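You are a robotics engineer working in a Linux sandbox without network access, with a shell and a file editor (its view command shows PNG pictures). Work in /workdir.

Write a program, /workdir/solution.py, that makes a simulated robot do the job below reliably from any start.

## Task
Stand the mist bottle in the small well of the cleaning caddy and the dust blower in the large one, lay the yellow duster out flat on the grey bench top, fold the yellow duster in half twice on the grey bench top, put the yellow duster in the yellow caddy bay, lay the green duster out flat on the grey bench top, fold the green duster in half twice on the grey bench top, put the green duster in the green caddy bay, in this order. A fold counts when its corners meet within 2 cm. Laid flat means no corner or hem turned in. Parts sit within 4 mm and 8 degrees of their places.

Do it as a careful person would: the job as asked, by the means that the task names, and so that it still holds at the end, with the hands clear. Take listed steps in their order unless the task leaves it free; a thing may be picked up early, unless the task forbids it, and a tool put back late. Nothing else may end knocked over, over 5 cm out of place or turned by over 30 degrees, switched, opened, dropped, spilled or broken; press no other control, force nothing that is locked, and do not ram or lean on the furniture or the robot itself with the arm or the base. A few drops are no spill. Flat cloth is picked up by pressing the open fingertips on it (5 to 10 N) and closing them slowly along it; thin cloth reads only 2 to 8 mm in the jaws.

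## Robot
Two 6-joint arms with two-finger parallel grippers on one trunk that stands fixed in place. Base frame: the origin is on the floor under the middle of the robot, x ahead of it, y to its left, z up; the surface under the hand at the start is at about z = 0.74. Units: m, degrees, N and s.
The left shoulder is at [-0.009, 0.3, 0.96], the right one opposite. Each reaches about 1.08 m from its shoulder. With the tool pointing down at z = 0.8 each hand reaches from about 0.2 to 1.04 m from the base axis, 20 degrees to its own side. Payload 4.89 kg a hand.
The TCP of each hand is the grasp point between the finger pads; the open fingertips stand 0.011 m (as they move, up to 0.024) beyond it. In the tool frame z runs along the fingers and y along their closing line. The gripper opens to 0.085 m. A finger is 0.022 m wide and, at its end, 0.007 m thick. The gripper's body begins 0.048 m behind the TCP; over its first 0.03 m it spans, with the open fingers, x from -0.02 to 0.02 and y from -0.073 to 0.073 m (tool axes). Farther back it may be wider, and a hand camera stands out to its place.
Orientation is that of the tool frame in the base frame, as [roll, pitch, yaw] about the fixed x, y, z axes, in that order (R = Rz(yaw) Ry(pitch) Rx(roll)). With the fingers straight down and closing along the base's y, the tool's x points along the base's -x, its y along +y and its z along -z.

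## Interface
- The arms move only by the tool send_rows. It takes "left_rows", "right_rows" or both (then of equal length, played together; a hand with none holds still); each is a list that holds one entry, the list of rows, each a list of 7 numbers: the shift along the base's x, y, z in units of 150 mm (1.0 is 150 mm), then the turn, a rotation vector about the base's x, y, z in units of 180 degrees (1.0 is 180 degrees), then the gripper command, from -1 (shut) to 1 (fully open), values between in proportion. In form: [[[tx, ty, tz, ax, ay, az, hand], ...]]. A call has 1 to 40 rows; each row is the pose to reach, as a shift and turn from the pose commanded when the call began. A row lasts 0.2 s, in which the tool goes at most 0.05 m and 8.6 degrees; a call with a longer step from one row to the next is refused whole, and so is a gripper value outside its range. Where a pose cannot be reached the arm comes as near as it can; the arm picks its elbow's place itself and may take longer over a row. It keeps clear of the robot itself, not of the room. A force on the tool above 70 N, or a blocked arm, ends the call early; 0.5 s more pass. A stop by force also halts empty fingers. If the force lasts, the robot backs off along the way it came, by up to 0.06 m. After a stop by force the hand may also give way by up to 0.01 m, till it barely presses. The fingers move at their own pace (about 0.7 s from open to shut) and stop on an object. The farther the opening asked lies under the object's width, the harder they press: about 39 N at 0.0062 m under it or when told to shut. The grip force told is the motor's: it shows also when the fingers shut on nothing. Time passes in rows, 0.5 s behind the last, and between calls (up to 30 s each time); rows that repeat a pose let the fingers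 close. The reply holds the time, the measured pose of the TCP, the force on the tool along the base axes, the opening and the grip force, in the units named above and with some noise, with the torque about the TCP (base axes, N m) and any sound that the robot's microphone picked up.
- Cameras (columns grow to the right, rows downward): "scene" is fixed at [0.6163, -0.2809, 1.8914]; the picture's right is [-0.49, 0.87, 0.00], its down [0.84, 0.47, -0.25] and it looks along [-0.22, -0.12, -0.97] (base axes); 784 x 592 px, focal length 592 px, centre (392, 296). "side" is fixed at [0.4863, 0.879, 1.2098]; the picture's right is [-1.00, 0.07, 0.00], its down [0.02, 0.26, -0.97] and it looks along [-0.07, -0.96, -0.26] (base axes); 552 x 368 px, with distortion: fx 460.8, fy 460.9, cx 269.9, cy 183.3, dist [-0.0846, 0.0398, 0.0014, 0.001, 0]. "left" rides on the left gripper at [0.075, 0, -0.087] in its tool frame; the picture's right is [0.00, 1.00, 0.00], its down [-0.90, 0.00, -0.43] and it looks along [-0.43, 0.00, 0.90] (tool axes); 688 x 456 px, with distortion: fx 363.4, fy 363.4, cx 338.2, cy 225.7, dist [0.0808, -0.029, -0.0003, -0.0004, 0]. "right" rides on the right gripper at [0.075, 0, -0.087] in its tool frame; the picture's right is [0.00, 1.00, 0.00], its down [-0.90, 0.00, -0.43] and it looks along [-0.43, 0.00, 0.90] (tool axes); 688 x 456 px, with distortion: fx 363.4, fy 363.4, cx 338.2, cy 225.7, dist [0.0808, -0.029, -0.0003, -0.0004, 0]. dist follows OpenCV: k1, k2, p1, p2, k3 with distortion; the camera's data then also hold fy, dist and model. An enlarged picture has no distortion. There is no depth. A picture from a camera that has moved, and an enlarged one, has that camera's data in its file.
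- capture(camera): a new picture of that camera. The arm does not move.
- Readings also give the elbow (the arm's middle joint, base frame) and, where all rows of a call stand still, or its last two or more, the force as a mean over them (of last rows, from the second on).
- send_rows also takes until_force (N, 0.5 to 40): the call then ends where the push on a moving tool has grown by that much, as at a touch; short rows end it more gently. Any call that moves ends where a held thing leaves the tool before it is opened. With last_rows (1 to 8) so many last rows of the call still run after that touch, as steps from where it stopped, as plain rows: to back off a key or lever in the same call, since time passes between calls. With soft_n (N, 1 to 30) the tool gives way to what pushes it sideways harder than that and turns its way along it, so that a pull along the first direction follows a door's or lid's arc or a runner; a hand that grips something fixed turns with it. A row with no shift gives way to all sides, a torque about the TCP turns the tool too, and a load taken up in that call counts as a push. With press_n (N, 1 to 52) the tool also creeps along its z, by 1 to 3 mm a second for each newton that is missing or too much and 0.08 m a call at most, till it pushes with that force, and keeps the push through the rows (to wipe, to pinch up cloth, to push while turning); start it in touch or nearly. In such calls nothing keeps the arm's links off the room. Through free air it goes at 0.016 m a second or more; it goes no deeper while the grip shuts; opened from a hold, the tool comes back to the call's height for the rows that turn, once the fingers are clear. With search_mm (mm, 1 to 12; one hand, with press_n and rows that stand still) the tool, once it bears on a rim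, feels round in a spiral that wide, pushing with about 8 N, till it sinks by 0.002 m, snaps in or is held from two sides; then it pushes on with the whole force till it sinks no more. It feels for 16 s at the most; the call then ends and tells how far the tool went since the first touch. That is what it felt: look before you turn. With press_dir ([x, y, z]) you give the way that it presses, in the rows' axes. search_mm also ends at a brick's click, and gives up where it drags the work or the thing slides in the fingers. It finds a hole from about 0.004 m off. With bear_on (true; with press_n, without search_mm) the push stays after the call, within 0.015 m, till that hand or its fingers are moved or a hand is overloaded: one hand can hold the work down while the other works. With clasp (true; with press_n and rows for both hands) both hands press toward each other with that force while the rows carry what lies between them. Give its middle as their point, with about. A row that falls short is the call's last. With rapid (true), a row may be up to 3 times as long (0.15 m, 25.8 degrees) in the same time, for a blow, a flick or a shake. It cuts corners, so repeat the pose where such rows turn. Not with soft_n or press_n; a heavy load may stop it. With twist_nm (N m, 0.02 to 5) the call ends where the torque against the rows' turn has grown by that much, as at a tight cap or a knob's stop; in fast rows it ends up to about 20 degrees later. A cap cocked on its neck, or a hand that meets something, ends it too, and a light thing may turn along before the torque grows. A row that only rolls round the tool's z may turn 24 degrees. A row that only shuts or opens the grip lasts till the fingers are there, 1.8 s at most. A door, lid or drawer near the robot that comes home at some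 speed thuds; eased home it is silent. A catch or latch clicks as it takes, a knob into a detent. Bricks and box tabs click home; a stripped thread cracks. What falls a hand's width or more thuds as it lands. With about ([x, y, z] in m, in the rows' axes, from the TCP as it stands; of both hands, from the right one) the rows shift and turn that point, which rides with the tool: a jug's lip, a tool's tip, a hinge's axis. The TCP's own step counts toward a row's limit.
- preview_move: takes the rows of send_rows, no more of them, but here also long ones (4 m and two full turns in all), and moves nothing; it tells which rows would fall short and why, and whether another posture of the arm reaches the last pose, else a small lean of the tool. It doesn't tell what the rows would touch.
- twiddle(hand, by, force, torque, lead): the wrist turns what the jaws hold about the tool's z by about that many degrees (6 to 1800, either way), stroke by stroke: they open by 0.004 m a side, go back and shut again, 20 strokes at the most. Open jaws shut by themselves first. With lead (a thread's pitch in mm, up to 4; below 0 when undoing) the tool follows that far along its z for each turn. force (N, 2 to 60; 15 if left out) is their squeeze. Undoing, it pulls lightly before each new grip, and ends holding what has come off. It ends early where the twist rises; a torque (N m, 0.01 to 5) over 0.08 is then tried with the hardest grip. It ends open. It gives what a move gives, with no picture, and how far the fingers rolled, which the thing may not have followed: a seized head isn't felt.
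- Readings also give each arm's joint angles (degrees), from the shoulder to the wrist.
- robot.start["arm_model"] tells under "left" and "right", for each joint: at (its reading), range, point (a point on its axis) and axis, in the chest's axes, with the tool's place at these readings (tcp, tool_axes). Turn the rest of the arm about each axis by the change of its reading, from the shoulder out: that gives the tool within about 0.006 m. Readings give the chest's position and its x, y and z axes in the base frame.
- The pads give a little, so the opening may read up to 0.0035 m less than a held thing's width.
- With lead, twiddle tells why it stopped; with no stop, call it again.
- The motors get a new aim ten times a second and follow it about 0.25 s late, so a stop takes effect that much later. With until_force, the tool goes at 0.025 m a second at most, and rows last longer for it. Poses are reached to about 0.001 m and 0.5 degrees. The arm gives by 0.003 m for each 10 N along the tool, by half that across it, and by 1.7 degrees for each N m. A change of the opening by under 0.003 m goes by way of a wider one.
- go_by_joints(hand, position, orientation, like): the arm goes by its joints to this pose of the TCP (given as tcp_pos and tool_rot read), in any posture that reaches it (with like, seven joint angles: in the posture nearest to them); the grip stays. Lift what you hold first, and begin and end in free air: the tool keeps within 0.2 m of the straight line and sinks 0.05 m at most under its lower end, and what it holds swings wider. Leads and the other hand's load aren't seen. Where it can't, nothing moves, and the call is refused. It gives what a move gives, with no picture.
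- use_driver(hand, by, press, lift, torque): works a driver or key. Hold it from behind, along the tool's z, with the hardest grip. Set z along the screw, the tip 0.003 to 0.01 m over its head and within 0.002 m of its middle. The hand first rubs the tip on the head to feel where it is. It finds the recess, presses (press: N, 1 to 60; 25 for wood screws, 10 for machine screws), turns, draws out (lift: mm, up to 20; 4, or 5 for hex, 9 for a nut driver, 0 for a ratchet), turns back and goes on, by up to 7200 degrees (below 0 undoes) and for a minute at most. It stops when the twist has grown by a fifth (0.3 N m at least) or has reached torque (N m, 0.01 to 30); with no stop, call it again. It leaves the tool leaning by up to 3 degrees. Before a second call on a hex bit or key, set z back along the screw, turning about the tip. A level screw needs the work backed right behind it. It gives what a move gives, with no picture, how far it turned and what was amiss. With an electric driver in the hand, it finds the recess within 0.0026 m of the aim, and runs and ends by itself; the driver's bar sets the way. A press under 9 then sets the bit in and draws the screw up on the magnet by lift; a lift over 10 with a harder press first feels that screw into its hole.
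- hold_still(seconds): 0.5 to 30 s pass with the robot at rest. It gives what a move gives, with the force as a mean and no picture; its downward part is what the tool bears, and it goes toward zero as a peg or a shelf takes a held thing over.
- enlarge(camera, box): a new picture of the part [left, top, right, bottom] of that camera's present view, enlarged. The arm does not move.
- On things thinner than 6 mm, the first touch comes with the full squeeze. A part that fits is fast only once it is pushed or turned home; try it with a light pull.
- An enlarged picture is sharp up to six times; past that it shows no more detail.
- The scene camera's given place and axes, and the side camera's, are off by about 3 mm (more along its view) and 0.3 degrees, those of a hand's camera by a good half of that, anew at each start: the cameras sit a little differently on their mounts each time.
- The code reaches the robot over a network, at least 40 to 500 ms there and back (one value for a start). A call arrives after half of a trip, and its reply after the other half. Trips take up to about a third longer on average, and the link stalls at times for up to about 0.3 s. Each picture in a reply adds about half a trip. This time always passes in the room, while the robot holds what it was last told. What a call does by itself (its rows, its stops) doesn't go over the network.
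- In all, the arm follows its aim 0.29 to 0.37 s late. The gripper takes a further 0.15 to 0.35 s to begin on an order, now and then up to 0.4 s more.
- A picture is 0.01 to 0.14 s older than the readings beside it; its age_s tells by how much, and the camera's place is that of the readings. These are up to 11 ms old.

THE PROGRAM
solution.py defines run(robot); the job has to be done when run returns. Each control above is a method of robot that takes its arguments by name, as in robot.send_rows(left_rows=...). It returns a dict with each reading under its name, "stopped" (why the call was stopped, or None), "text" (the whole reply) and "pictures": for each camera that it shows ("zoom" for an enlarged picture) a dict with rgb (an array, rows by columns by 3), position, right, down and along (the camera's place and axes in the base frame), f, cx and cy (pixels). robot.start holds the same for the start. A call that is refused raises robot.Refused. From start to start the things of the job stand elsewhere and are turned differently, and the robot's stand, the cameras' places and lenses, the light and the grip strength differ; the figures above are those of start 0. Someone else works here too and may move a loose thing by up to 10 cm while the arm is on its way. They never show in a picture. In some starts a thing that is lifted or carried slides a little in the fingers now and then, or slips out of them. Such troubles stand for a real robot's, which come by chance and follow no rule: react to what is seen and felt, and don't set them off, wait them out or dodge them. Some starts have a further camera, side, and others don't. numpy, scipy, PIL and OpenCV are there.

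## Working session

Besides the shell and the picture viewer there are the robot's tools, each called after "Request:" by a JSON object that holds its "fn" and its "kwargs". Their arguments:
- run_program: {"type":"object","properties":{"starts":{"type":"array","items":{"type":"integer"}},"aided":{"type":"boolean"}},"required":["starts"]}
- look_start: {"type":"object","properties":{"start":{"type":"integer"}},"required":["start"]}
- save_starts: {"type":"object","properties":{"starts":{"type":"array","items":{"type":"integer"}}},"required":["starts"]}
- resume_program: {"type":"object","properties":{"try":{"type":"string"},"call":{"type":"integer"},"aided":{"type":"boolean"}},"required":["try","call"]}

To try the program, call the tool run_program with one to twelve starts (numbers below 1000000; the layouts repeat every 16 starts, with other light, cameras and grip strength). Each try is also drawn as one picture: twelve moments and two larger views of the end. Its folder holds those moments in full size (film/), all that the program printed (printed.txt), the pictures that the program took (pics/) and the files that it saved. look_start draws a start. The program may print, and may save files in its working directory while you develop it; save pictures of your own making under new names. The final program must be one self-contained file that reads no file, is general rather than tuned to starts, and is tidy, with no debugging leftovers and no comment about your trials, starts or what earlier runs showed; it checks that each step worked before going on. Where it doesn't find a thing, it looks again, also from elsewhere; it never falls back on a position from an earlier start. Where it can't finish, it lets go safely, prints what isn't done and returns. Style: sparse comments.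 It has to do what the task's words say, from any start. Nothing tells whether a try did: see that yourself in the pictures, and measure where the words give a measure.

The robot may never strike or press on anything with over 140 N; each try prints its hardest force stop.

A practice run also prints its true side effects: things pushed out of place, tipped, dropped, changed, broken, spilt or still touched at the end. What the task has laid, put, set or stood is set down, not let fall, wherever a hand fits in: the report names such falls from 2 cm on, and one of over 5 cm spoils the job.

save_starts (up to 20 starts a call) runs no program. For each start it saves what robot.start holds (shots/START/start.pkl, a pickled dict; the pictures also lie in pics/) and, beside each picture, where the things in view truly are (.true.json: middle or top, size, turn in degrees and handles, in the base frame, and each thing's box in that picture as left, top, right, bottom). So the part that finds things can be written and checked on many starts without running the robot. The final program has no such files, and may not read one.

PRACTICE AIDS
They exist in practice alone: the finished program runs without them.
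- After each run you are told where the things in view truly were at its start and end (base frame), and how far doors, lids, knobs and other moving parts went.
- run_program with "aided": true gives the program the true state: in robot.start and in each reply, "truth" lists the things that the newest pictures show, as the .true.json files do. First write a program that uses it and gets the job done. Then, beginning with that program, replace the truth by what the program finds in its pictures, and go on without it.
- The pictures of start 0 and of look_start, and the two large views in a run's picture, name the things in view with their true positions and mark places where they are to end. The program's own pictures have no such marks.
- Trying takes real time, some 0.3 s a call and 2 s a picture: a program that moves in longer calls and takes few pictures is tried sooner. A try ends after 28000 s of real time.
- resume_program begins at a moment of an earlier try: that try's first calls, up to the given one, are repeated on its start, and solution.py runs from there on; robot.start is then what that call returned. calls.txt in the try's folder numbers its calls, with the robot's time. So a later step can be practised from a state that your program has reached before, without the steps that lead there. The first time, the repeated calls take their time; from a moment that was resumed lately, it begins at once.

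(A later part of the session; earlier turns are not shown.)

```bash
cd /workdir; ls; wc -l dev/*.py solution.py; cat dev/lib.py
```

```text
dev
pics
runs
shots
solution.py
start0
   281 dev/base.py
   669 dev/cloth.py
   540 dev/cloth_015.py
   626 dev/cloth_018.py
   370 dev/cloth_old.py
    15 dev/corn.py
    46 dev/corner_t.py
    71 dev/dbg.py
    61 dev/fake.py
   408 dev/lib.py
   392 dev/lib_015.py
   401 dev/lib_018.py
    33 dev/mkset.py
    17 dev/montage.py
    13 dev/ol_t.py
    13 dev/pick.py
    12 dev/plan_t.py
    17 dev/pol_t.py
    21 dev/seq.py
    14 dev/sharp_t.py
    12 dev/show.py
     6 dev/stereo_t.py
    16 dev/story.py
    14 dev/top.py
    35 solution.py
  4103 total
import numpy as np
import cv2
from scipy import ndimage
from scipy.spatial.transform import Rotation as Rot

TOP = 0.74
FELT = TOP + 0.0025
SIDE = {'left': 1.0, 'right': -1.0}
OTHER = {'left': 'right', 'right': 'left'}
UP = np.array([0.0, 0.0, 1.0])
XY = np.array([1.0, 1.0, 0.0])
SHUT = -1.0
SHOULDER = np.array([0.06, -0.42, 0.96])


def vec(*a):
    return np.array(a, float)


def at(p, z):
    return vec(p[0], p[1], z)


def norm(v):
    return float(np.linalg.norm(v))


def unit(v):
    return np.asarray(v, float) / max(norm(v), 1e-9)


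def cross(a, b):
    return vec(a[1] * b[2] - a[2] * b[1], a[2] * b[0] - a[0] * b[2], a[0] * b[1] - a[1] * b[0])


def heading(d):
    return float(np.degrees(np.arctan2(d[1], d[0])))


def way(deg):
    return vec(np.cos(np.radians(deg)), np.sin(np.radians(deg)), 0)


def wrap(deg, period=360.0):
    return (deg + period / 2) % period - period / 2


def turn(axis, deg):
    return cv2.Rodrigues(unit(axis) * np.radians(deg))[0]


def down(yaw=0.0, lean=0.0, toward=None):
    """Tool pointing down, its fingertips leaning toward a heading (by default away from its camera)."""
    R = turn(UP, yaw) @ np.diag([-1.0, 1.0, -1.0])
    return turn(way((yaw if toward is None else toward) - 90), lean) @ R


def jaw(opening):
    return float(np.clip(opening / 0.0425 - 1, -1, 1))


def tip(opening):
    """How far the fingertips stand beyond the TCP."""
    return 0.024 - 0.057 * (1 - np.sqrt(1 - (opening / 0.114 - 0.105) ** 2))


def wrist(hand, p, R):
    """The wrist's three joints from the tool back, the distance from the shoulder, and the last joint's angle."""
    m = vec(1, -SIDE[hand], 1)
    z, x = R[:, 2] * m, R[:, 0] * m
    c = (p - 0.242 * R[:, 2]) * m - SHOULDER
    pan = np.arctan2(c[1], c[0]) - np.arcsin(min(1, 0.134 / np.hypot(c[0], c[1])))
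    across = vec(-np.sin(pan), np.cos(pan), 0)
    w = unit(cross(z, across))
    joints = np.array([c, c - 0.1 * w, c - 0.1 * w - 0.134 * across])
    return (joints + SHOULDER) * m, norm(joints[2]), np.degrees(np.arctan2(cross(-w, x) @ z, -w @ x))


def stretch(hand, p, R):
    return wrist(hand, p, R)[1:]


def gripper(p, R, opening=0.0):
    """Balls (x, y, z, radius) that stand for a gripper with its camera."""
    w, end = opening / 2, tip(opening)
    finger = [(-0.005, w + 0.004, end - 0.006, 0.008), (0.005, w + 0.004, end - 0.006, 0.008), (0, w + 0.004, end - 0.018, 0.012),
              (0, w + 0.008, end - 0.038, 0.015), (0, 0.017 + 0.85 * w, -0.045, 0.018), (0, 0.049 + 0.2 * w, -0.073, 0.017)]
    local = finger + [(x, -y, z, r) for x, y, z, r in finger] + [(0, 0, -0.07, 0.028), (0.08, 0, -0.1, 0.028)]
    local = np.array(local + [(0, 0, z, 0.045) for z in (-0.105, -0.14, -0.18, -0.22, -0.26)])
    return np.c_[p + local[:, :3] @ R.T, local[:, 3]]


def body(hand, p, R, opening=0.0):
    """Balls that stand for a gripper, its wrist and its forearm."""
    joints, span, _ = wrist(hand, p, R)
    shoulder = SHOULDER * vec(1, -SIDE[hand], 1)
    u = unit(joints[2] - shoulder)
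    bend = np.sqrt(max(0.0, 0.409 ** 2 - (span / 2) ** 2))
    chain = [*joints, (joints[2] + shoulder) / 2 + bend * unit(UP - u[2] * u)]
    links = np.vstack([np.linspace(a, b, n, endpoint=False) for a, b, n in zip(chain, chain[1:], (2, 3, 7))])
    links = np.vstack([links, joints[1] + 0.2 * (joints[1] - joints[0])])
    return np.vstack([gripper(p, R, opening), np.c_[links, np.full(len(links), 0.058)]])


def gap(a, b):
    return float((np.linalg.norm(a[:, None, :3] - b[None, :, :3], axis=2) - a[:, None, 3] - b[None, :, 3]).min())


def block(middle, size, yaw, top, rounding=0.0):
    return [middle[0], middle[1], size[0] / 2, size[1] / 2, *way(yaw)[:2], top, rounding]


def frame(middle, size, yaw, top, thick):
    """The four walls of an open box."""
    return [block(at(middle, 0) + way(yaw + 90 * k) * (size[k % 2] - thick) / 2, (thick, size[1 - k % 2]), yaw + 90 * k, top)
            for k in range(4)]


class Room(dict):
    """Named lists of upright blocks that the arms keep clear of."""

    def gap(self, balls, without=()):
        x, y, long, wide, c, s, top, rounding = np.array([b for k, v in self.items() if k not in without for b in v]).T
        dx, dy = balls[:, :1] - x, balls[:, 1:2] - y
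        level = np.hypot(np.maximum(np.abs(dx * c + dy * s) - long, 0), np.maximum(np.abs(dy * c - dx * s) - wide, 0))
        return float((np.hypot(np.maximum(level - rounding, 0), np.maximum(balls[:, 2:3] - top, 0)) - balls[:, 3:]).min())


def outward(hand, p):
    return heading(p[:2] - vec(0.06, 0.42 * SIDE[hand]))


def reaching(hand, p, R, limit=0.8):
    """R, leaned away from the shoulder as far as it takes to reach p."""
    axis = way(outward(hand, p) - 90)
    for lean in range(0, 62, 2):
        S = turn(axis, lean) @ R
        if stretch(hand, p, S)[0] < limit:
            break
    return S


def touching(p, R, opening, z=FELT):
    """The TCP's place when the fingertips stand on height z round p."""
    return at(p, z + 0.011 * abs(R[2, 0])) - R[:, 2] * tip(opening)


class Picture:
    def __init__(self, data):
        self.data = data
        self.rgb = data['rgb']
        self.pos = np.array(data['position'], float)
        self.axes = np.array([data['right'], data['down'], data['along']], float)
        self.f = vec(data['f'], data.get('fy', data['f']))
        self.centre = vec(data['cx'], data['cy'])
        self.dist = np.array(data.get('dist', np.zeros(5)), float)

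    def project(self, points):
        q = (np.asarray(points) - self.pos) @ self.axes.T
        n = np.clip(q[..., :2] / np.maximum(q[..., 2:], 1e-3), -1.4, 1.4)
        if self.dist.any():
            k1, k2, p1, p2, _ = self.dist
            x, y = n[..., 0], n[..., 1]
            r2 = x * x + y * y
            k = 1 + k1 * r2 + k2 * r2 * r2
            n = np.stack([x * k + 2 * p1 * x * y + p2 * (r2 + 2 * x * x),
                          y * k + p1 * (r2 + 2 * y * y) + 2 * p2 * x * y], -1)
        return n * self.f + self.centre

    def ray(self, uv):
        uv = np.asarray(uv, float)
        K = np.array([[self.f[0], 0, self.centre[0]], [0, self.f[1], self.centre[1]], [0, 0, 1]])
        n = cv2.undistortPoints(uv.reshape(-1, 1, 2), K, self.dist).reshape(-1, 2)
        return (np.c_[n, np.ones(len(n))] @ self.axes).reshape(uv.shape[:-1] + (3,))

    def onto(self, uv, z):
        d = self.ray(uv)
        return self.pos + d * ((z - self.pos[2]) / d[..., 2])[..., None]

    def sample(self, points):
        uv = self.project(points).astype(np.float32)
        return cv2.remap(self.rgb, uv[..., 0], uv[..., 1], cv2.INTER_LINEAR)


class Grid:
    """A level raster seen from above: rows run toward -x, columns toward -y."""

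    def __init__(self, low, high, res):
        self.res, self.high = res, vec(high[0], high[1])
        self.shape = tuple(np.ceil((self.high - np.asarray(low)[:2]) / res).astype(int))

    def points(self, z):
        r, c = np.indices(self.shape, np.float32)
        return np.stack([self.high[0] - r * self.res, self.high[1] - c * self.res, np.full_like(r, z)], -1)

    def cell(self, p):
        """Column and row."""
        return ((self.high - np.asarray(p)[..., :2]) / self.res)[..., ::-1]

    def place(self, cell):
        return self.high - np.asarray(cell, float)[..., ::-1] * self.res


def blur(image, sigma):
    return cv2.GaussianBlur(image, (0, 0), sigma)


def disc(radius):
    return cv2.getStructuringElement(cv2.MORPH_ELLIPSE, (2 * int(radius) + 1,) * 2)


def largest(mask):
    n, labels, stats, _ = cv2.connectedComponentsWithStats(mask.astype(np.uint8))
    return labels == 1 + np.argmax(stats[1:, 4]) if n > 1 else mask.astype(bool)


HUES = {'yellow': (15, 34, 120), 'green': (46, 82, 70)}


def coloured(rgb, colour):
    low, high, least = HUES[colour]
    h, s, v = cv2.split(cv2.cvtColor(rgb, cv2.COLOR_RGB2HSV))
    return (h >= low) & (h <= high) & (s > least) & (v > 20)


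def grain(rgb):
    g = np.log(cv2.cvtColor(rgb, cv2.COLOR_RGB2GRAY).astype(np.float32) + 4)
    g = blur(g, 0.7) - blur(g, 2.5)
    return g / (np.sqrt(blur(g * g, 2.5)) + 0.002)


class Relief:
    """A duster's outline and heights over the bench, from two pictures taken side by side."""

    def __init__(self, a, b, grid, colour, tallest=0.07):
        self.grid = grid
        plane = grid.points(TOP)
        first, second = a.sample(plane), b.sample(plane)
        seen = cv2.morphologyEx(coloured(first, colour).astype(np.uint8), cv2.MORPH_OPEN, disc(2))
        seen = largest(cv2.morphologyEx(seen, cv2.MORPH_OPEN, disc(0.004 / grid.res)))
        seen = coloured(first, colour) & (cv2.dilate(seen.astype(np.uint8), disc(0.004 / grid.res)) > 0)
        A, B = grain(first), grain(second)
        base, above = a.pos[1] - b.pos[1], a.pos[2] - TOP
        shifts = np.arange(-3, abs(base) * tallest / (above - tallest) / grid.res + 1).astype(int)
        power = blur(A * A, 4), blur(B * B, 4)
        score = []
        for s in shifts * int(np.sign(base)):
            score.append(blur(A * np.roll(B, s, 1), 4) / np.sqrt(power[0] * np.roll(power[1], s, 1) + 1e-6))
        score = np.array(score)
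        k = np.clip(score.argmax(0), 1, len(shifts) - 2)
        lo, mid, hi = (np.take_along_axis(score, (k + i)[None], 0)[0] for i in (-1, 0, 1))
        shift = (shifts[k] + np.clip((lo - hi) / np.minimum(2 * (lo + hi - 2 * mid), -1e-6), -1, 1)) * grid.res
        height = cv2.medianBlur((above * shift / (abs(base) + shift)).astype(np.float32), 5)
        sure = seen & (mid > 0.4)
        if sure.any():
            height = height[tuple(ndimage.distance_transform_edt(~sure, return_distances=False, return_indices=True))]
            height += 0.003 - np.clip(np.percentile(height[sure], 1), -0.005, 0.003)
        self.rgb, self.mask, self.height, self.sure = first, seen, height, sure
        grey = np.log(cv2.cvtColor(first, cv2.COLOR_RGB2GRAY).astype(np.float32) + 4)
        self.lines = (blur(grey, 4) - blur(grey, 1.5)) * cv2.erode(seen.astype(np.uint8), disc(6))
        self.eye = a.pos

    def seen(self, image, points):
        cell = self.grid.cell(points)
        return ndimage.map_coordinates(image, [cell[..., 1], cell[..., 0]], order=1, mode='nearest')

    def behind(self, points):
        """Where the cloth above these points of the bench shows in the raster."""
        shown = points
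        for _ in range(3):
            height = self.seen(self.height, shown)[..., None]
            shown = points + (points - self.eye) * XY * height / (self.eye[2] - TOP - height)
        return shown

    def at(self, points):
        return self.seen(self.height, self.behind(points))

    def covers(self, points):
        return self.seen(self.mask.astype(np.float32), self.behind(points))


class Outline:
    """A relief's rim in steps of 2 mm, anticlockwise from above, with its bends and how thick it is."""
    STEP = 0.002

    def __init__(self, relief):
        self.relief = relief
        res = relief.grid.res
        rim = max(cv2.findContours(relief.mask.astype(np.uint8), cv2.RETR_EXTERNAL, cv2.CHAIN_APPROX_NONE)[0], key=len)
        rim = ndimage.gaussian_filter1d(rim[:, 0].astype(float), 1.5, axis=0, mode='wrap')
        s = np.r_[0, np.cumsum(np.linalg.norm(np.roll(rim, -1, 0) - rim, axis=1))] * res
        t = np.arange(0, s[-1], self.STEP)
        self.cells = np.stack([np.interp(t, s, np.r_[rim[:, k], rim[0, k]]) for k in (0, 1)], 1)
        flat = np.c_[relief.grid.place(self.cells), np.full(len(t), TOP)]
        self.n = len(t)
        along = np.roll(flat, -4, 0) - np.roll(flat, 4, 0)
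        self.inward = np.cross(UP, along / np.linalg.norm(along, axis=1, keepdims=True))
        depths = np.arange(0.003, 0.031, 0.002)
        self.profile = relief.seen(relief.height, flat[:, None] + self.inward[:, None] * depths[:, None])
        edge = ndimage.median_filter(self.profile[:, 0], 7, mode='wrap')
        self.xy = (flat + (relief.eye - flat) * (edge / (relief.eye[2] - TOP))[:, None]) * XY
        self.thick = ndimage.median_filter(self.profile[:, :6].max(1), 5, mode='wrap')
        self.bend = self.turning(self.xy, 8)
        self.keenness = np.min([self.turning(flat, k) for k in (3, 7, 12)], axis=0)

    @staticmethod
    def turning(xy, k):
        a, b = xy - np.roll(xy, k, 0), np.roll(xy, -k, 0) - xy
        return np.degrees(np.arctan2(np.cross(a, b)[:, 2], (a * b).sum(1)))

    def peaks(self, least=45):
        return np.flatnonzero((self.bend > least) & (self.bend == ndimage.maximum_filter1d(self.bend, 15, mode='wrap')))

    def part(self, i, n, sense=1):
        return (i + sense * np.arange(n)) % self.n


class Arms:
    def __init__(self, robot):
        self.robot, self.now = robot, robot.start
        self.grip = {h: SHUT if self.now[h + '_finger_force'] > 5 else jaw(self.width(h)) for h in SIDE}
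        shown = robot.start['pictures']
        self.mount = {h: (Picture(shown[h]), self.pos(h), self.rot(h)) for h in SIDE if h in shown}

    def pos(self, hand):
        return np.array(self.now[hand + '_tcp_pos'])

    def rot(self, hand):
        return Rot.from_euler('xyz', self.now[hand + '_tool_rot'], degrees=True).as_matrix()

    def width(self, hand):
        return self.now[hand + '_grip_width']

    def force(self, hand):
        return np.array(self.now.get(hand + '_mean force', self.now[hand + '_force']))

    def note(self, reply):
        if 'left_tcp_pos' in reply:
            self.now = reply
        return reply

    def play(self, poses, **options):
        """Send one row for each (place, orientation, grip) of each hand; tell why it stopped, if it did."""
        base = {h: (self.pos(h), self.rot(h)) for h in poses}
        for i in range(0, len(next(iter(poses.values()))), 40):
            rows = {}
            for h, all_poses in poses.items():
                part, (p0, R0) = all_poses[i:i + 40], base[h]
                rows[h + '_rows'] = [[[*map(float, (p - p0) / 0.15),
                                       *map(float, Rot.from_matrix(R @ R0.T).as_rotvec() / np.pi), float(g)]
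                                      for p, R, g in part]]
                base[h], self.grip[h] = part[-1][:2], part[-1][2]
            stopped = self.note(self.robot.send_rows(**rows, **options))['stopped']
            if stopped:
                return stopped
        return None

    def pose(self, hand):
        return self.pos(hand), self.rot(hand), self.grip[hand]

    def rows(self, ways, speed=0.23, start=None):
        """Row by row through each hand's waypoints (place, orientation, grip); None or no entry keeps a value."""
        now = {h: start[h] if start else self.pose(h) for h in ways}
        poses = {h: [] for h in ways}
        for k in range(max(map(len, ways.values()))):
            if not any(k < len(points) and points[k] for points in ways.values()):
                continue
            goal, spin, n = {}, {}, 1
            for h, points in ways.items():
                asked = (*points[k], None, None, None)[:3] if k < len(points) else (None,) * 3
                goal[h] = tuple(old if new is None else new for new, old in zip(asked, now[h]))
                spin[h] = Rot.from_matrix(goal[h][1] @ now[h][1].T).as_rotvec()
                n = max(n, norm(goal[h][0] - now[h][0]) / (0.2 * speed), np.degrees(norm(spin[h])) / 8)
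            for h in ways:
                (p, R, g), (q, _, e) = now[h], goal[h]
                for f in np.linspace(0, 1, int(np.ceil(n)) + 1)[1:]:
                    poses[h].append((p + f * (q - p), cv2.Rodrigues(f * spin[h])[0] @ R, g + f * (e - g)))
            now = goal
        return poses

    def move(self, ways, speed=0.23, hold=0, **options):
        return self.play({h: rows + rows[-1:] * hold for h, rows in self.rows(ways, speed).items()}, **options)

    def see(self, camera):
        picture = Picture(self.note(self.robot.capture(camera=camera))['pictures'][camera])
        if camera in SIDE:
            self.mount[camera] = picture, self.pos(camera), self.rot(camera)
        return picture

    def expect(self, hand, pose=None):
        """The hand's camera as it now stands, or would at a pose, without taking a picture."""
        if hand not in self.mount:
            self.see(hand)
        old, p, R = self.mount[hand]
        q, S = (pose or self.pose(hand))[:2]
        view = Picture(old.data)
        view.pos, view.axes = q + S @ R.T @ (old.pos - p), old.axes @ R @ S.T
        return view

    def zoom(self, hand, points):
        """An enlarged picture that holds these points."""
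        view = self.expect(hand)
        size = vec(*view.rgb.shape[1::-1])
        uv = np.clip(view.project(points), 0, size)
        half = size * np.clip(max(np.ptp(uv, axis=0) / size), 1 / 6, 1) / 2
        middle = np.clip((uv.min(0) + uv.max(0)) / 2, half, size - half)
        box = [int(round(x)) for x in (*(middle - half), *(middle + half))]
        return Picture(self.note(self.robot.enlarge(camera=hand, box=box))['pictures']['zoom'])
```

```bash
cd /workdir; sed -n 1,420p dev/cloth.py
```

```text
from dbg import *  #D
import itertools, functools  #D
from collections import namedtuple  #D
SIZE = 0.29
KEEN = 53
P = dict(opening=0.05, foot=0.016, two=False, tilt1=40, tilt2=0)  #D

Spot = namedtuple('Spot', 'middle inner cost shift slant', defaults=(0.0, 1, np.zeros(3)))
Stance = namedtuple('Stance', 'cost middle inner shift yaw lean R balls')


class Mishap(Exception):
    pass


def degrees(R):
    return float(np.degrees(np.arccos(np.clip((np.trace(R) - 1) / 2, -1, 1))))


def ramp(x, zero, one):
    return np.clip((x - zero) / (one - zero), 0, 1)


def quadrilateral(xy):
    """The four outermost points, anticlockwise from the far left."""
    hull = cv2.convexHull(xy[:, :2].astype(np.float32))[:, 0].astype(float)
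    pick = [int(np.argmax(hull @ way(45 + 90 * k)[:2])) for k in range(4)]
    for k in list(range(4)) * 3:
        d = hull[pick[(k + 1) % 4]] - hull[pick[k - 1]]
        pick[k] = int(np.argmax(hull @ vec(d[1], -d[0])))
    return np.c_[hull[pick], np.zeros(4)]


def squared(xy):
    """Where the lines along the four sides of an outline meet, anticlockwise from the far left."""
    quad, lines = quadrilateral(xy), []
    for a, b in zip(quad, np.roll(quad, -1, 0)):
        u = unit(b - a)
        s, off = (xy - a) @ u / max(norm(b - a), 1e-6), (xy - a) @ cross(UP, u)
        side = xy[(np.abs(s - 0.5) < 0.38) & (np.abs(off) < 0.035), :2].astype(np.float32)
        if len(side) < 10:
            return quad
        dx, dy, x, y = cv2.fitLine(side, cv2.DIST_L1, 0, 1e-5, 1e-3).ravel()
        lines.append(cross(vec(x, y, 1), vec(x + dx, y + dy, 1)))
    meet = np.array([cross(lines[k - 1], lines[k]) for k in range(4)])
    meet = meet * XY / np.where(np.abs(meet[:, 2:]) > 1e-6, meet[:, 2:], 1e-6)
    return np.where(np.linalg.norm(meet - quad, axis=1, keepdims=True) < 0.05, meet, quad)


class Duster(Outline):
    def __init__(self, relief):
        super().__init__(relief)
        self.share = cv2.contourArea(self.xy[:, :2].astype(np.float32)) / SIZE ** 2
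        self.middle = (self.xy.min(0) + self.xy.max(0)) / 2
        inner = cv2.erode(relief.mask.astype(np.uint8), disc(5)) > 0
        self.top = float(np.percentile(relief.height[inner], 99.5)) if inner.any() else 0.0
        self.corners = {int(i): self.corner(i) for i in self.peaks(35)}
        self.quad = squared(self.xy)
        self.sides = np.linalg.norm(np.roll(self.quad, -1, 0) - self.quad, axis=1)
        self.tips = np.array([self.xy[np.argmin(np.linalg.norm(self.xy - p, axis=1))] for p in self.quad])
        self.blunt = np.linalg.norm(self.tips - self.quad, axis=1)
        self.keen = np.array([self.keenness[np.linalg.norm(self.xy - p, axis=1) < 0.025].max() for p in self.tips])
        quad = self.quad[:, :2].astype(np.float32)
        self.wavy = max(abs(cv2.pointPolygonTest(quad, tuple(map(float, p[:2])), True)) for p in self.xy)
        spokes = [turn(UP, -90 * k) @ (p - self.quad.mean(0)) for k, p in enumerate(self.quad)]
        self.square = self.quad.mean(0) + [turn(UP, 90 * k) @ unit(sum(spokes)) * SIZE / 2 ** 0.5 for k in range(4)]

    def slack(self, i, j):
        """How much nearer two corners lie than those of a flat duster."""
        return norm(self.square[i] - self.square[j]) - norm(self.tips[i] - self.tips[j])

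    def flat(self, leeway):
        return (self.share > 0.955 - 0.025 * leeway and self.sides.min() > SIZE - 0.011 - 0.01 * leeway and self.top < 0.018
                and self.wavy < 0.009 + 0.01 * leeway ** 2 and self.blunt.max() < 0.012 + 0.016 * leeway ** 2
                and ((self.keen > KEEN) | (self.blunt < 0.003 + 0.006 * leeway + 0.02 * leeway ** 4)).all())

    def hems(self, i):
        runs = [self.xy[self.part(i + 3 * s, 14, s)] for s in (1, -1)]
        return runs, [unit(p[-4:].mean(0) - p[:4].mean(0)) for p in runs]

    def corner(self, i):
        """How much a point of the rim looks like a corner of the cloth: square, thin, with straight hems."""
        runs, ways = self.hems(i)
        angle = np.degrees(np.arccos(np.clip(ways[0] @ ways[1], -1, 1)))
        wobble = max(np.abs((p - p.mean(0)) @ cross(UP, w)).max() for p, w in zip(runs, ways))
        thin = sorted(np.percentile(self.thick[self.part(i, 22, s)], 20) for s in (1, -1))
        return float(ramp(abs(angle - 86), 48, 12) * (0.7 + 0.3 * ramp(wobble, 0.005, 0.002))
                     * (0.2 + 0.45 * ramp(thin[0], 0.012, 0.006) + 0.35 * ramp(thin[1], 0.016, 0.006)))

    def apart(self, i, j):
        return min((i - j) % self.n, (j - i) % self.n) * self.STEP

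    def holds(self):
        """Points of the rim worth taking hold of: its corners, and where a hem runs out of sight."""
        found = dict(self.corners)
        thin = ndimage.minimum_filter1d(self.thick < 0.007, 21, mode='wrap')
        for i in np.flatnonzero(thin & ~(np.roll(thin, 1) & np.roll(thin, -1))):
            if all(self.apart(i, j) > 0.05 for j in found):
                found[int(i)] = 0.0
        return found

    def pairs(self, widest):
        """(promise, i, j) for holding up the rim from point i to point j; best are two neighbouring corners."""
        holds, found = self.holds(), []
        for i, j in itertools.permutations(holds, 2):
            part, d = self.part(i, (j - i) % self.n), norm(self.xy[i] - self.xy[j])
            if not 0.09 < d < widest or len(part) > self.n / 2:
                continue
            between = max([q for k, q in holds.items() if k in part[15:-15]], default=0)
            hem = np.mean(ramp(self.thick[part], 0.011, 0.006)) * ramp(d / len(part) / self.STEP, 0.75, 0.93)
            wide = (min(d, SIZE) - 4 * max(0, d - SIZE - 0.008)) / SIZE
            beyond = max(0, cv2.contourArea(self.xy[part, :2].astype(np.float32), True)) / SIZE ** 2
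            sure = 0.7 * holds[i] * holds[j] + 0.2 * (holds[i] + holds[j]) - 0.4 * between - 1.5 * beyond
            found.append((sure + wide * (0.7 + 0.6 * hem), i, j))
        return sorted(found, reverse=True)

    def spots(self, i, opening):
        """Ways to pinch the rim at point i."""
        _, ways = self.hems(i)
        d = unit(cross(UP, ways[0] - ways[1]))
        sharp = float(ramp(ways[0] @ ways[1], -0.9, -0.3))
        found = []
        for angle, deeper in itertools.product((0, -40, 40), (0, 0.018, 0.036) if self.share < 0.7 else (0,)):
            u = turn(UP, angle) @ d
            middle = self.xy[i] + d * (P['foot'] - 0.007 * (1 - sharp) + deeper) + u * opening / 2
            under = np.array([[middle + u * s + cross(UP, u) * t for s in np.linspace(-0.55, 0.65, 30) * opening]
                              for t in (-0.006, 0.006)])
            off = 1 - self.relief.covers(under).mean()
            hem = ramp(self.relief.seen(self.relief.lines, self.relief.behind(under)).max(1).min(), 0.025, 0.05)
            found.append(Spot(middle, u, abs(angle) / 100 + 2 * off + 20 * max(0, self.relief.at(under).max() - 0.007)
                              + 20 * deeper + 1.2 * hem * (1 - self.corners.get(i, 0))))
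        return sorted(found, key=lambda spot: spot.cost)[:4]

    def run(self, a, b):
        """Points from a to b and the length of cloth up to each."""
        line = np.linspace(a, b, 100)
        line[:, 2] = ndimage.gaussian_filter1d(self.relief.at(line), 1.5)
        return line * XY, np.r_[0, np.cumsum(np.linalg.norm(np.diff(line, axis=0), axis=1))]

    def facing(self, d):
        """The side whose outside looks most nearly along d."""
        return int(np.argmax([cross(unit(self.quad[(k + 1) % 4] - self.quad[k]), UP) @ d for k in range(4)]))

    def halfway(self, k, inset):
        """The middle of side k by length of cloth, this far inside the rim."""
        a, b = self.quad[k % 4], self.quad[(k + 1) % 4]
        along = unit(b - a)
        inward = cross(UP, along)
        line, s = self.run(a + along * 0.004 + inward * 0.02, b - along * 0.004 + inward * 0.02)
        p = line[np.searchsorted(s, s[-1] / 2)] - inward * 0.02
        rim = self.xy[np.abs((self.xy - p) @ along) < 0.012]
        rim = rim[np.linalg.norm(rim - p, axis=1) < 0.05]
        return p + inward * (inset + (np.median((rim - p) @ inward) if len(rim) else 0))


class Hands:
    """Moves that keep clear of the room, and the pinches that work cloth."""

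    def __init__(self, arms, room):
        self.a, self.room = arms, room

    def clearance(self, ways, start=None):
        start = start or {h: self.a.pose(h) for h in SIDE}
        poses = self.a.rows({h: ways.get(h, []) for h in SIDE}, 0.25, start)
        least = 1.0
        for row in zip(*(poses[h] for h in SIDE)):
            balls = [body(h, p, R, (g + 1) * 0.0425) for h, (p, R, g) in zip(SIDE, row)]
            gaps = gap(*balls) - 0.008, self.room.gap(np.vstack(balls)), *(0.82 - stretch(h, p, R)[0] for h, (p, R, _) in zip(SIDE, row))
            if min(gaps) < least: self.why = gaps, row[0][0], row[1][0]  #D
            least = min(least, *gaps)
        return least

    def route(self, goals):
        """The clearance and the waypoints of a way to each hand's goals: up first, then round the other arm."""
        best = None
        for aside, height in ((0, 0.84), (0.1, 0.86), (0, 0.95), (0.2, 0.95)):
            ways = {}
            for h, points in goals.items():
                (p, R, _), (q, S, g) = self.a.pose(h), points[0]
                p, step = at(p, max(p[2], height)), vec(0, aside * SIDE[h], 0)
                q = at(q, max(q[2], height)) + step
                ways[h] = [(p, reaching(h, p, R, 0.812)) if p[2] > self.a.pos(h)[2] + 0.005 else (),
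                           (p + step, reaching(h, p + step, R, 0.812)) if aside and p[2] < 0.99 else (),
                           (q, reaching(h, q, S, 0.812), g), *(points if norm(q - points[0][0]) > 0.001 else [(), *points[1:]])]
            clear = self.clearance(ways)
            if not best or clear > best[0] + 0.002:
                best = clear, ways
            if clear > 0:
                break
        return best

    def travel(self, goals, **options):
        clear, ways = self.route(goals)
        if clear < 0: self.clearance(ways); log('TIGHT', self.why)  #D
        stopped = self.a.move(ways, **options)
        short = max(norm(self.a.pos(h) - points[-1][0]) for h, points in goals.items())
        if stopped or short > 0.012:
            raise Mishap(stopped or 'out of reach')

    def stances(self, hand, spots, opening, z=FELT):
        """The ways for a hand to stand on any of these spots with both fingertips, cheapest first."""
        found = []
        for p, d, cost, shift, slant in spots:
            for yaw, lean in itertools.product((heading(d) - 90, heading(d) + 90), range(-40, 41, 8)):
                R = down(yaw, lean)
                t, end = touching(p, R, opening, z), touching(p + d * shift * opening / 2, R, 0, z)
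                (span, roll), (last, _) = stretch(hand, t + UP * 0.03, R), stretch(hand, end, R)
                if max(span, last) > 0.808 or not -150 < roll < 160 or R[:, 2] @ slant < slant @ slant:
                    continue
                balls = np.vstack([body(hand, t, R, opening), gripper(end, R)])
                if self.room.gap(balls) > 0.002:
                    found.append(Stance(cost + abs(lean) / 60 + abs(wrap(yaw)) / 200, p, d, shift, yaw, lean, R, balls))
        return sorted(found, key=lambda s: s.cost)

    def plans(self, spots, opening, z=FELT):
        """(cost, stance of each hand) for one or two lists of spots, cheapest first."""
        found = []
        for hands in itertools.permutations(SIDE, len(spots)):
            for both in itertools.product(*[self.stances(h, s, opening, z) for h, s in zip(hands, spots)]):
                found.append((sum(s.cost for s in both), dict(zip(hands, both))))
        return (p for p in sorted(found, key=lambda p: p[0]) if len(spots) == 1 or gap(*[s.balls for s in p[1].values()]) > 0.012)

    def rest(self, hand):
        return [(vec(0.62, 0.34 * SIDE[hand], 1.0), down(), 1.0)]

    def above(self, plan, opening, z=FELT):
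        goals = {h: self.rest(h) for h in SIDE}
        for h, s in plan.items():
            t = touching(s.middle, s.R, opening, z)
            goals[h] = [(t + UP * 0.04, reaching(h, t + UP * 0.04, s.R, 0.812), jaw(opening)), (t - s.R[:, 2] * 0.005, s.R)]
        return goals

    def press(self, hands, force, **options):
        for _ in range(3):
            self.a.play({h: [self.a.pose(h)] * 3 for h in hands}, press_n=force, **options)
            if min(self.a.force(h)[2] for h in hands) > 0.4 * force:
                break

    def pinch(self, plan, opening, z=FELT, force=6, alone=True):
        """Pinch up a pleat; with shift the inner finger stays where it is."""
        a = self.a
        self.travel({h: goal for h, goal in self.above(plan, opening, z).items() if alone or h in plan})
        self.press(plan, force)
        for h in plan: log('pressed', state(a, h))  #D
        a.play({h: [(a.pos(h) + s.inner * s.shift * opening / 2 * f, a.rot(h), jaw(opening * (1 - f)))
                    for f in np.linspace(0, 1, 2 + int(opening / 0.006))[1:]] for h, s in plan.items()}, press_n=force)
        weak = [h for h in plan if a.now[h + '_finger_force'] < 22]
        if weak:
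            a.play({h: [(a.pos(h), a.rot(h), g) for g in (jaw(max(0.0032, a.width(h) + 0.0005)), SHUT)] for h in weak})
        for h in plan: log('pinched', state(a, h))  #D
        self.check(plan)

    def unpinch(self, inner, opening, more=0.0):
        """Press the pleat's foot on the bench and draw it out flat with the outer finger."""
        a = self.a
        self.press(inner, 4)
        for h in inner: log('landed', state(a, h))  #D
        a.play({h: [(a.pos(h) - d * (opening / 2 + more) * f - a.rot(h)[:, 2] * (tip(opening * f) - tip(0)), a.rot(h), jaw(opening * f))
                    for f in np.linspace(0, 1, 8)[1:]] for h, d in inner.items()}, press_n=4)
        for h in inner: log('unpinched', state(a, h))  #D

    def holding(self, hand):
        return self.a.grip[hand] == SHUT and self.a.width(hand) > 0.00025

    def check(self, hands, stopped=None):
        if stopped or not all(map(self.holding, hands)):
            raise Mishap(stopped or 'the cloth is not in the fingers')

    def carry(self, *steps, **options):
        self.check(steps[0], self.a.move({h: [s[h] for s in steps] for h in steps[0]}, **options))

    def tips(self, hand):
        return self.a.pos(hand) + self.a.rot(hand)[:, 2] * tip(0)

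    @staticmethod
    def held(hand, q, R):
        """A pose like R that puts the shut fingertips at q."""
        for _ in range(2):
            R = reaching(hand, q - R[:, 2] * tip(0), R, 0.808)
        return q - R[:, 2] * tip(0), R, SHUT

    def level(self, hand, q, yaw, lean):
        """A pose with both shut fingertips level on q, leaning as nearly as asked as the arm can."""
        for other in sorted(range(-36, 37, 4), key=lambda x: abs(x - lean)):
            R = down(yaw, other)
            if stretch(hand, touching(q, R, 0, q[2]), R)[0] < 0.803:
                return touching(q, R, 0, q[2]), R, SHUT
        return self.held(hand, q, down(yaw))


class Laundry(Hands):
    """The work on the dusters, done on the clear strip of bench between the caddy and the wall."""

    def __init__(self, arms, room, near, wall, mid):
        super().__init__(arms, room)
        self.near, self.wall, self.mid = near, wall, mid
        self.chance = np.random.default_rng(start_no())
        self.n = 0  #D

    def rest(self, hand):
        return [(vec(0.62, self.mid + 0.44 * SIDE[hand], 1.0), down(), 1.0)]

    def survey(self, colour, low, high, tallest=0.07):
        """The relief of a duster within a rectangle of the bench."""
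        a, y = self.a, (low[1] + high[1]) / 2
        hand = 'right' if y < 0.03 else 'left'
        for x in max(0.3, low[0] + 0.12) - np.arange(0, 0.15, 0.01):
            spots = [vec(x, y + s * 0.055 * SIDE[hand], 1.135) for s in (-1, 1)]
            R = reaching(hand, spots[0], down())
            if x < 0.27 or a.expect(hand, (spots[1], R)).project(vec(low[0], y, TOP))[1] > -5:
                break
        grid = Grid(low, high, 0.0008)
        corners = [vec(x, y + s * (high[1] - y), TOP) for x in (low[0], high[0]) for s in (-0.9, 0.9)]
        self.travel({hand: [(spots[1], R, 1.0)], OTHER[hand]: self.rest(OTHER[hand])}, hold=2)
        first = a.zoom(hand, corners)
        a.move({hand: [(spots[0], R)]}, hold=2)
        second = a.zoom(hand, corners)
        relief = Relief(first, second, grid, colour, tallest)
        self.n += 1; self.name = f'L{self.n:02d}'; self.last = relief  #D
        pickle.dump((first.data, second.data, grid, colour), open(self.name + '.pkl', 'wb')); save(self.name + '.png', draw(relief))  #D
        if relief.mask.sum() * grid.res ** 2 < 0.003:
            raise Mishap('the duster is out of sight')
        v = Duster(relief)
        log('look', self.name, hand, 'area', v.share, 'sides', v.sides, 'top', v.top, 'wavy', v.wavy, 'blunt', v.blunt, 'keen', v.keen.round(), 'corners', sorted(v.corners.values())[::-1][:5])  #D
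        return v

    def look(self, colour):
        return self.survey(colour, (self.near - 0.03, self.mid - 0.29), (self.wall + 0.02, self.mid + 0.29))

    def mark(self, v, text, plan=None):  #D
        marks = [('l', v.xy[k], v.xy[k] - v.inward[k] * 0.004, (0, 255, 0)) for k in range(0, v.n, 3) if v.thick[k] < 0.007]  #D
        marks += [('t', v.xy[i], f'{q:.1f}') for i, q in v.corners.items() if q > 0.1]  #D
        marks += [('l', s.middle - s.inner * 0.02, s.middle + s.inner * 0.02, (255, 0, 255) if h == 'left' else (0, 255, 255)) for h, s in (plan or {}).items()]  #D
        save(self.name + '.png', draw(v.relief, marks + [('T', v.relief.grid.high - vec(0.035, 0.02), text)]))  #D

    def fetch(self, colour, place, toward=None, opening=0.045):
        """Take a duster by an outlying part, away from the other one, and trail it on the strip."""
        v = self.survey(colour, place[:2] - 0.17, place[:2] + 0.17, 0.09)
        grid = v.relief.grid
        other = coloured(v.relief.rgb, 'green' if colour == 'yellow' else 'yellow').astype(np.uint8)
        apart = (ndimage.distance_transform_edt(cv2.morphologyEx(other, cv2.MORPH_OPEN, disc(4)) == 0) * grid.res
                 if other.sum() > 500 else np.ones(grid.shape))
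        spots = []
        for i, depth in itertools.product(range(0, v.n, 8), (0.03, 0.05)):
            u = v.inward[i]
            p = v.xy[i] + u * depth
            off = 1 - v.relief.covers(p + np.outer(np.linspace(-0.6, 0.6, 9), u * opening)).mean()
            crowded = max(0, 0.08 - v.relief.seen(apart, v.relief.behind(p[None]))[0])
            out = norm(p - v.middle) if toward is None else 3 * (p - v.middle) @ toward
            spots.append(Spot(p, u, 3 * off + 25 * crowded - 8 * out + 0.2 * self.chance.random(), 0))
        hand = 'left' if place[1] > self.mid else 'right'
        for stance in self.stances(hand, sorted(spots, key=lambda s: s.cost)[:40], opening, TOP + 0.012):
            plan, z = {hand: stance}, TOP + max(0.012, v.relief.at(stance.middle[None])[0] - 0.02)
            if self.route(self.above(plan, opening, z))[0] > 0:
                self.mark(v, 'fetch', plan)  #D
                self.pinch(plan, opening, z, 7)
                self.carry({hand: self.held(hand, at(stance.middle, TOP + 0.47), stance.R)}, speed=0.15, hold=2)
                log('lifted', state(self.a, hand))  #D
                return self.trail(hand, opening, -SIDE[hand], 0.47)
        raise Mishap('no hold within reach')

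    def trail(self, hand, opening, s, height=0.32):
        """Hang what one hand holds and draw it out along the strip, toward the left or (s < 0) the right."""
        a = self.a
        R, here = a.rot(hand), self.tips(hand)
        x = self.near + 0.16
        top = vec(x, self.mid - 0.27 * s, TOP + max(0.37, height - 0.04))
        half = SIDE[hand] * (stretch(hand, a.pos(hand), R)[1] - stretch(hand, a.pos(hand), down())[1]) / 2
        apex = here + (top - here) * vec(1, 1, 0) * min(0.4, 0.1 / norm((top - here)[:2]))
        log('trail', hand, s)  #D
        self.carry(*[{hand: self.held(hand, q, S)} for q, S in (
            (at(here, max(here[2], TOP + 0.07)), R), (at(apex, TOP + height), down(half)), (top, down()),
            (vec(x, self.mid + 0.07 * s, TOP + 0.05), down()), (vec(x, self.mid + 0.18 * s, FELT + 0.004), down()))])
        if abs(a.rot(hand)[2, 1]) < 0.04:
            self.unpinch({hand: vec(0, -s, 0)}, opening)
        else:
            a.move({hand: [(None, None, jaw(opening))]})

    def abreast(self, plan, centre, d, spin, rest=0):
        """Poses that hold the pinches d apart across the bench, once turned by spin less rest."""
        return {h: self.held(h, centre + way(90 - rest) * SIDE[h] * d / 2, turn(UP, spin - rest) @ s.R) for h, s in plan.items()}

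    def lifting(self, plan, opening):
        """The turn, the distance between the pinches and the steps that hang the cloth between both hands."""
        left, right = (at(plan[h].middle + plan[h].inner * opening / 2, FELT) for h in SIDE)
        spin, d, centre = wrap(90 - heading(left - right)), norm(left - right), (left + right) / 2
        top = vec(self.near + 0.1, self.mid, TOP + 0.33)
        steps = [self.abreast(plan, centre + UP * 0.04, d, spin, spin)]
        steps += [self.abreast(plan, centre + (top - centre) * vec(f, f, min(1, 1.5 * f)), d, spin, spin * (1 - f))
                  for f in (0.25, 0.5, 0.75, 1)]
        return spin, top, steps

    def choose(self, v, opening, widest):
        """The best two-handed hold that the arms can take and lift: (plan, whether it is laid away from the robot)."""
        best = None
        options = [(promise + 0.12 * self.chance.random(), i, j) for promise, i, j in v.pairs(widest)]
        for promise, i, j in sorted(options, reverse=True)[:6]:
            if best and promise < best[0]:
                break
            out, tried = cross(unit(v.xy[j] - v.xy[i]), UP), 0
            for cost, plan in self.plans([v.spots(i, opening), v.spots(j, opening)], opening):
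                spin = wrap(90 - heading(plan['left'].middle - plan['right'].middle))
                if abs(spin) > 115 or not all(-150 < 20 + SIDE[h] * (wrap(s.yaw) + spin) < 160 for h, s in plan.items()):
                    continue
                away = (turn(UP, spin) @ out)[0] > 0
                worth = promise - 0.15 * cost - abs(spin) / 1500
                tried += 1
                if tried > 12:
                    break
                if best and worth < best[0]:
                    continue
                steps = self.lifting(plan, opening)[2]
                if (self.clearance({h: [s[h] for s in steps] for h in SIDE}, steps[0]) > 0
                        and self.route(self.above(plan, opening))[0] > 0):
                    best = worth, plan, away
            log('option', promise, v.xy[i][:2], v.xy[j][:2], tried, best and best[0])  #D
        return best and best[1:]

    def spread(self, plan, away, opening, flip):
        """Hang what both hands hold, draw it taut, swing it out and lay it down with the held side leading."""
```

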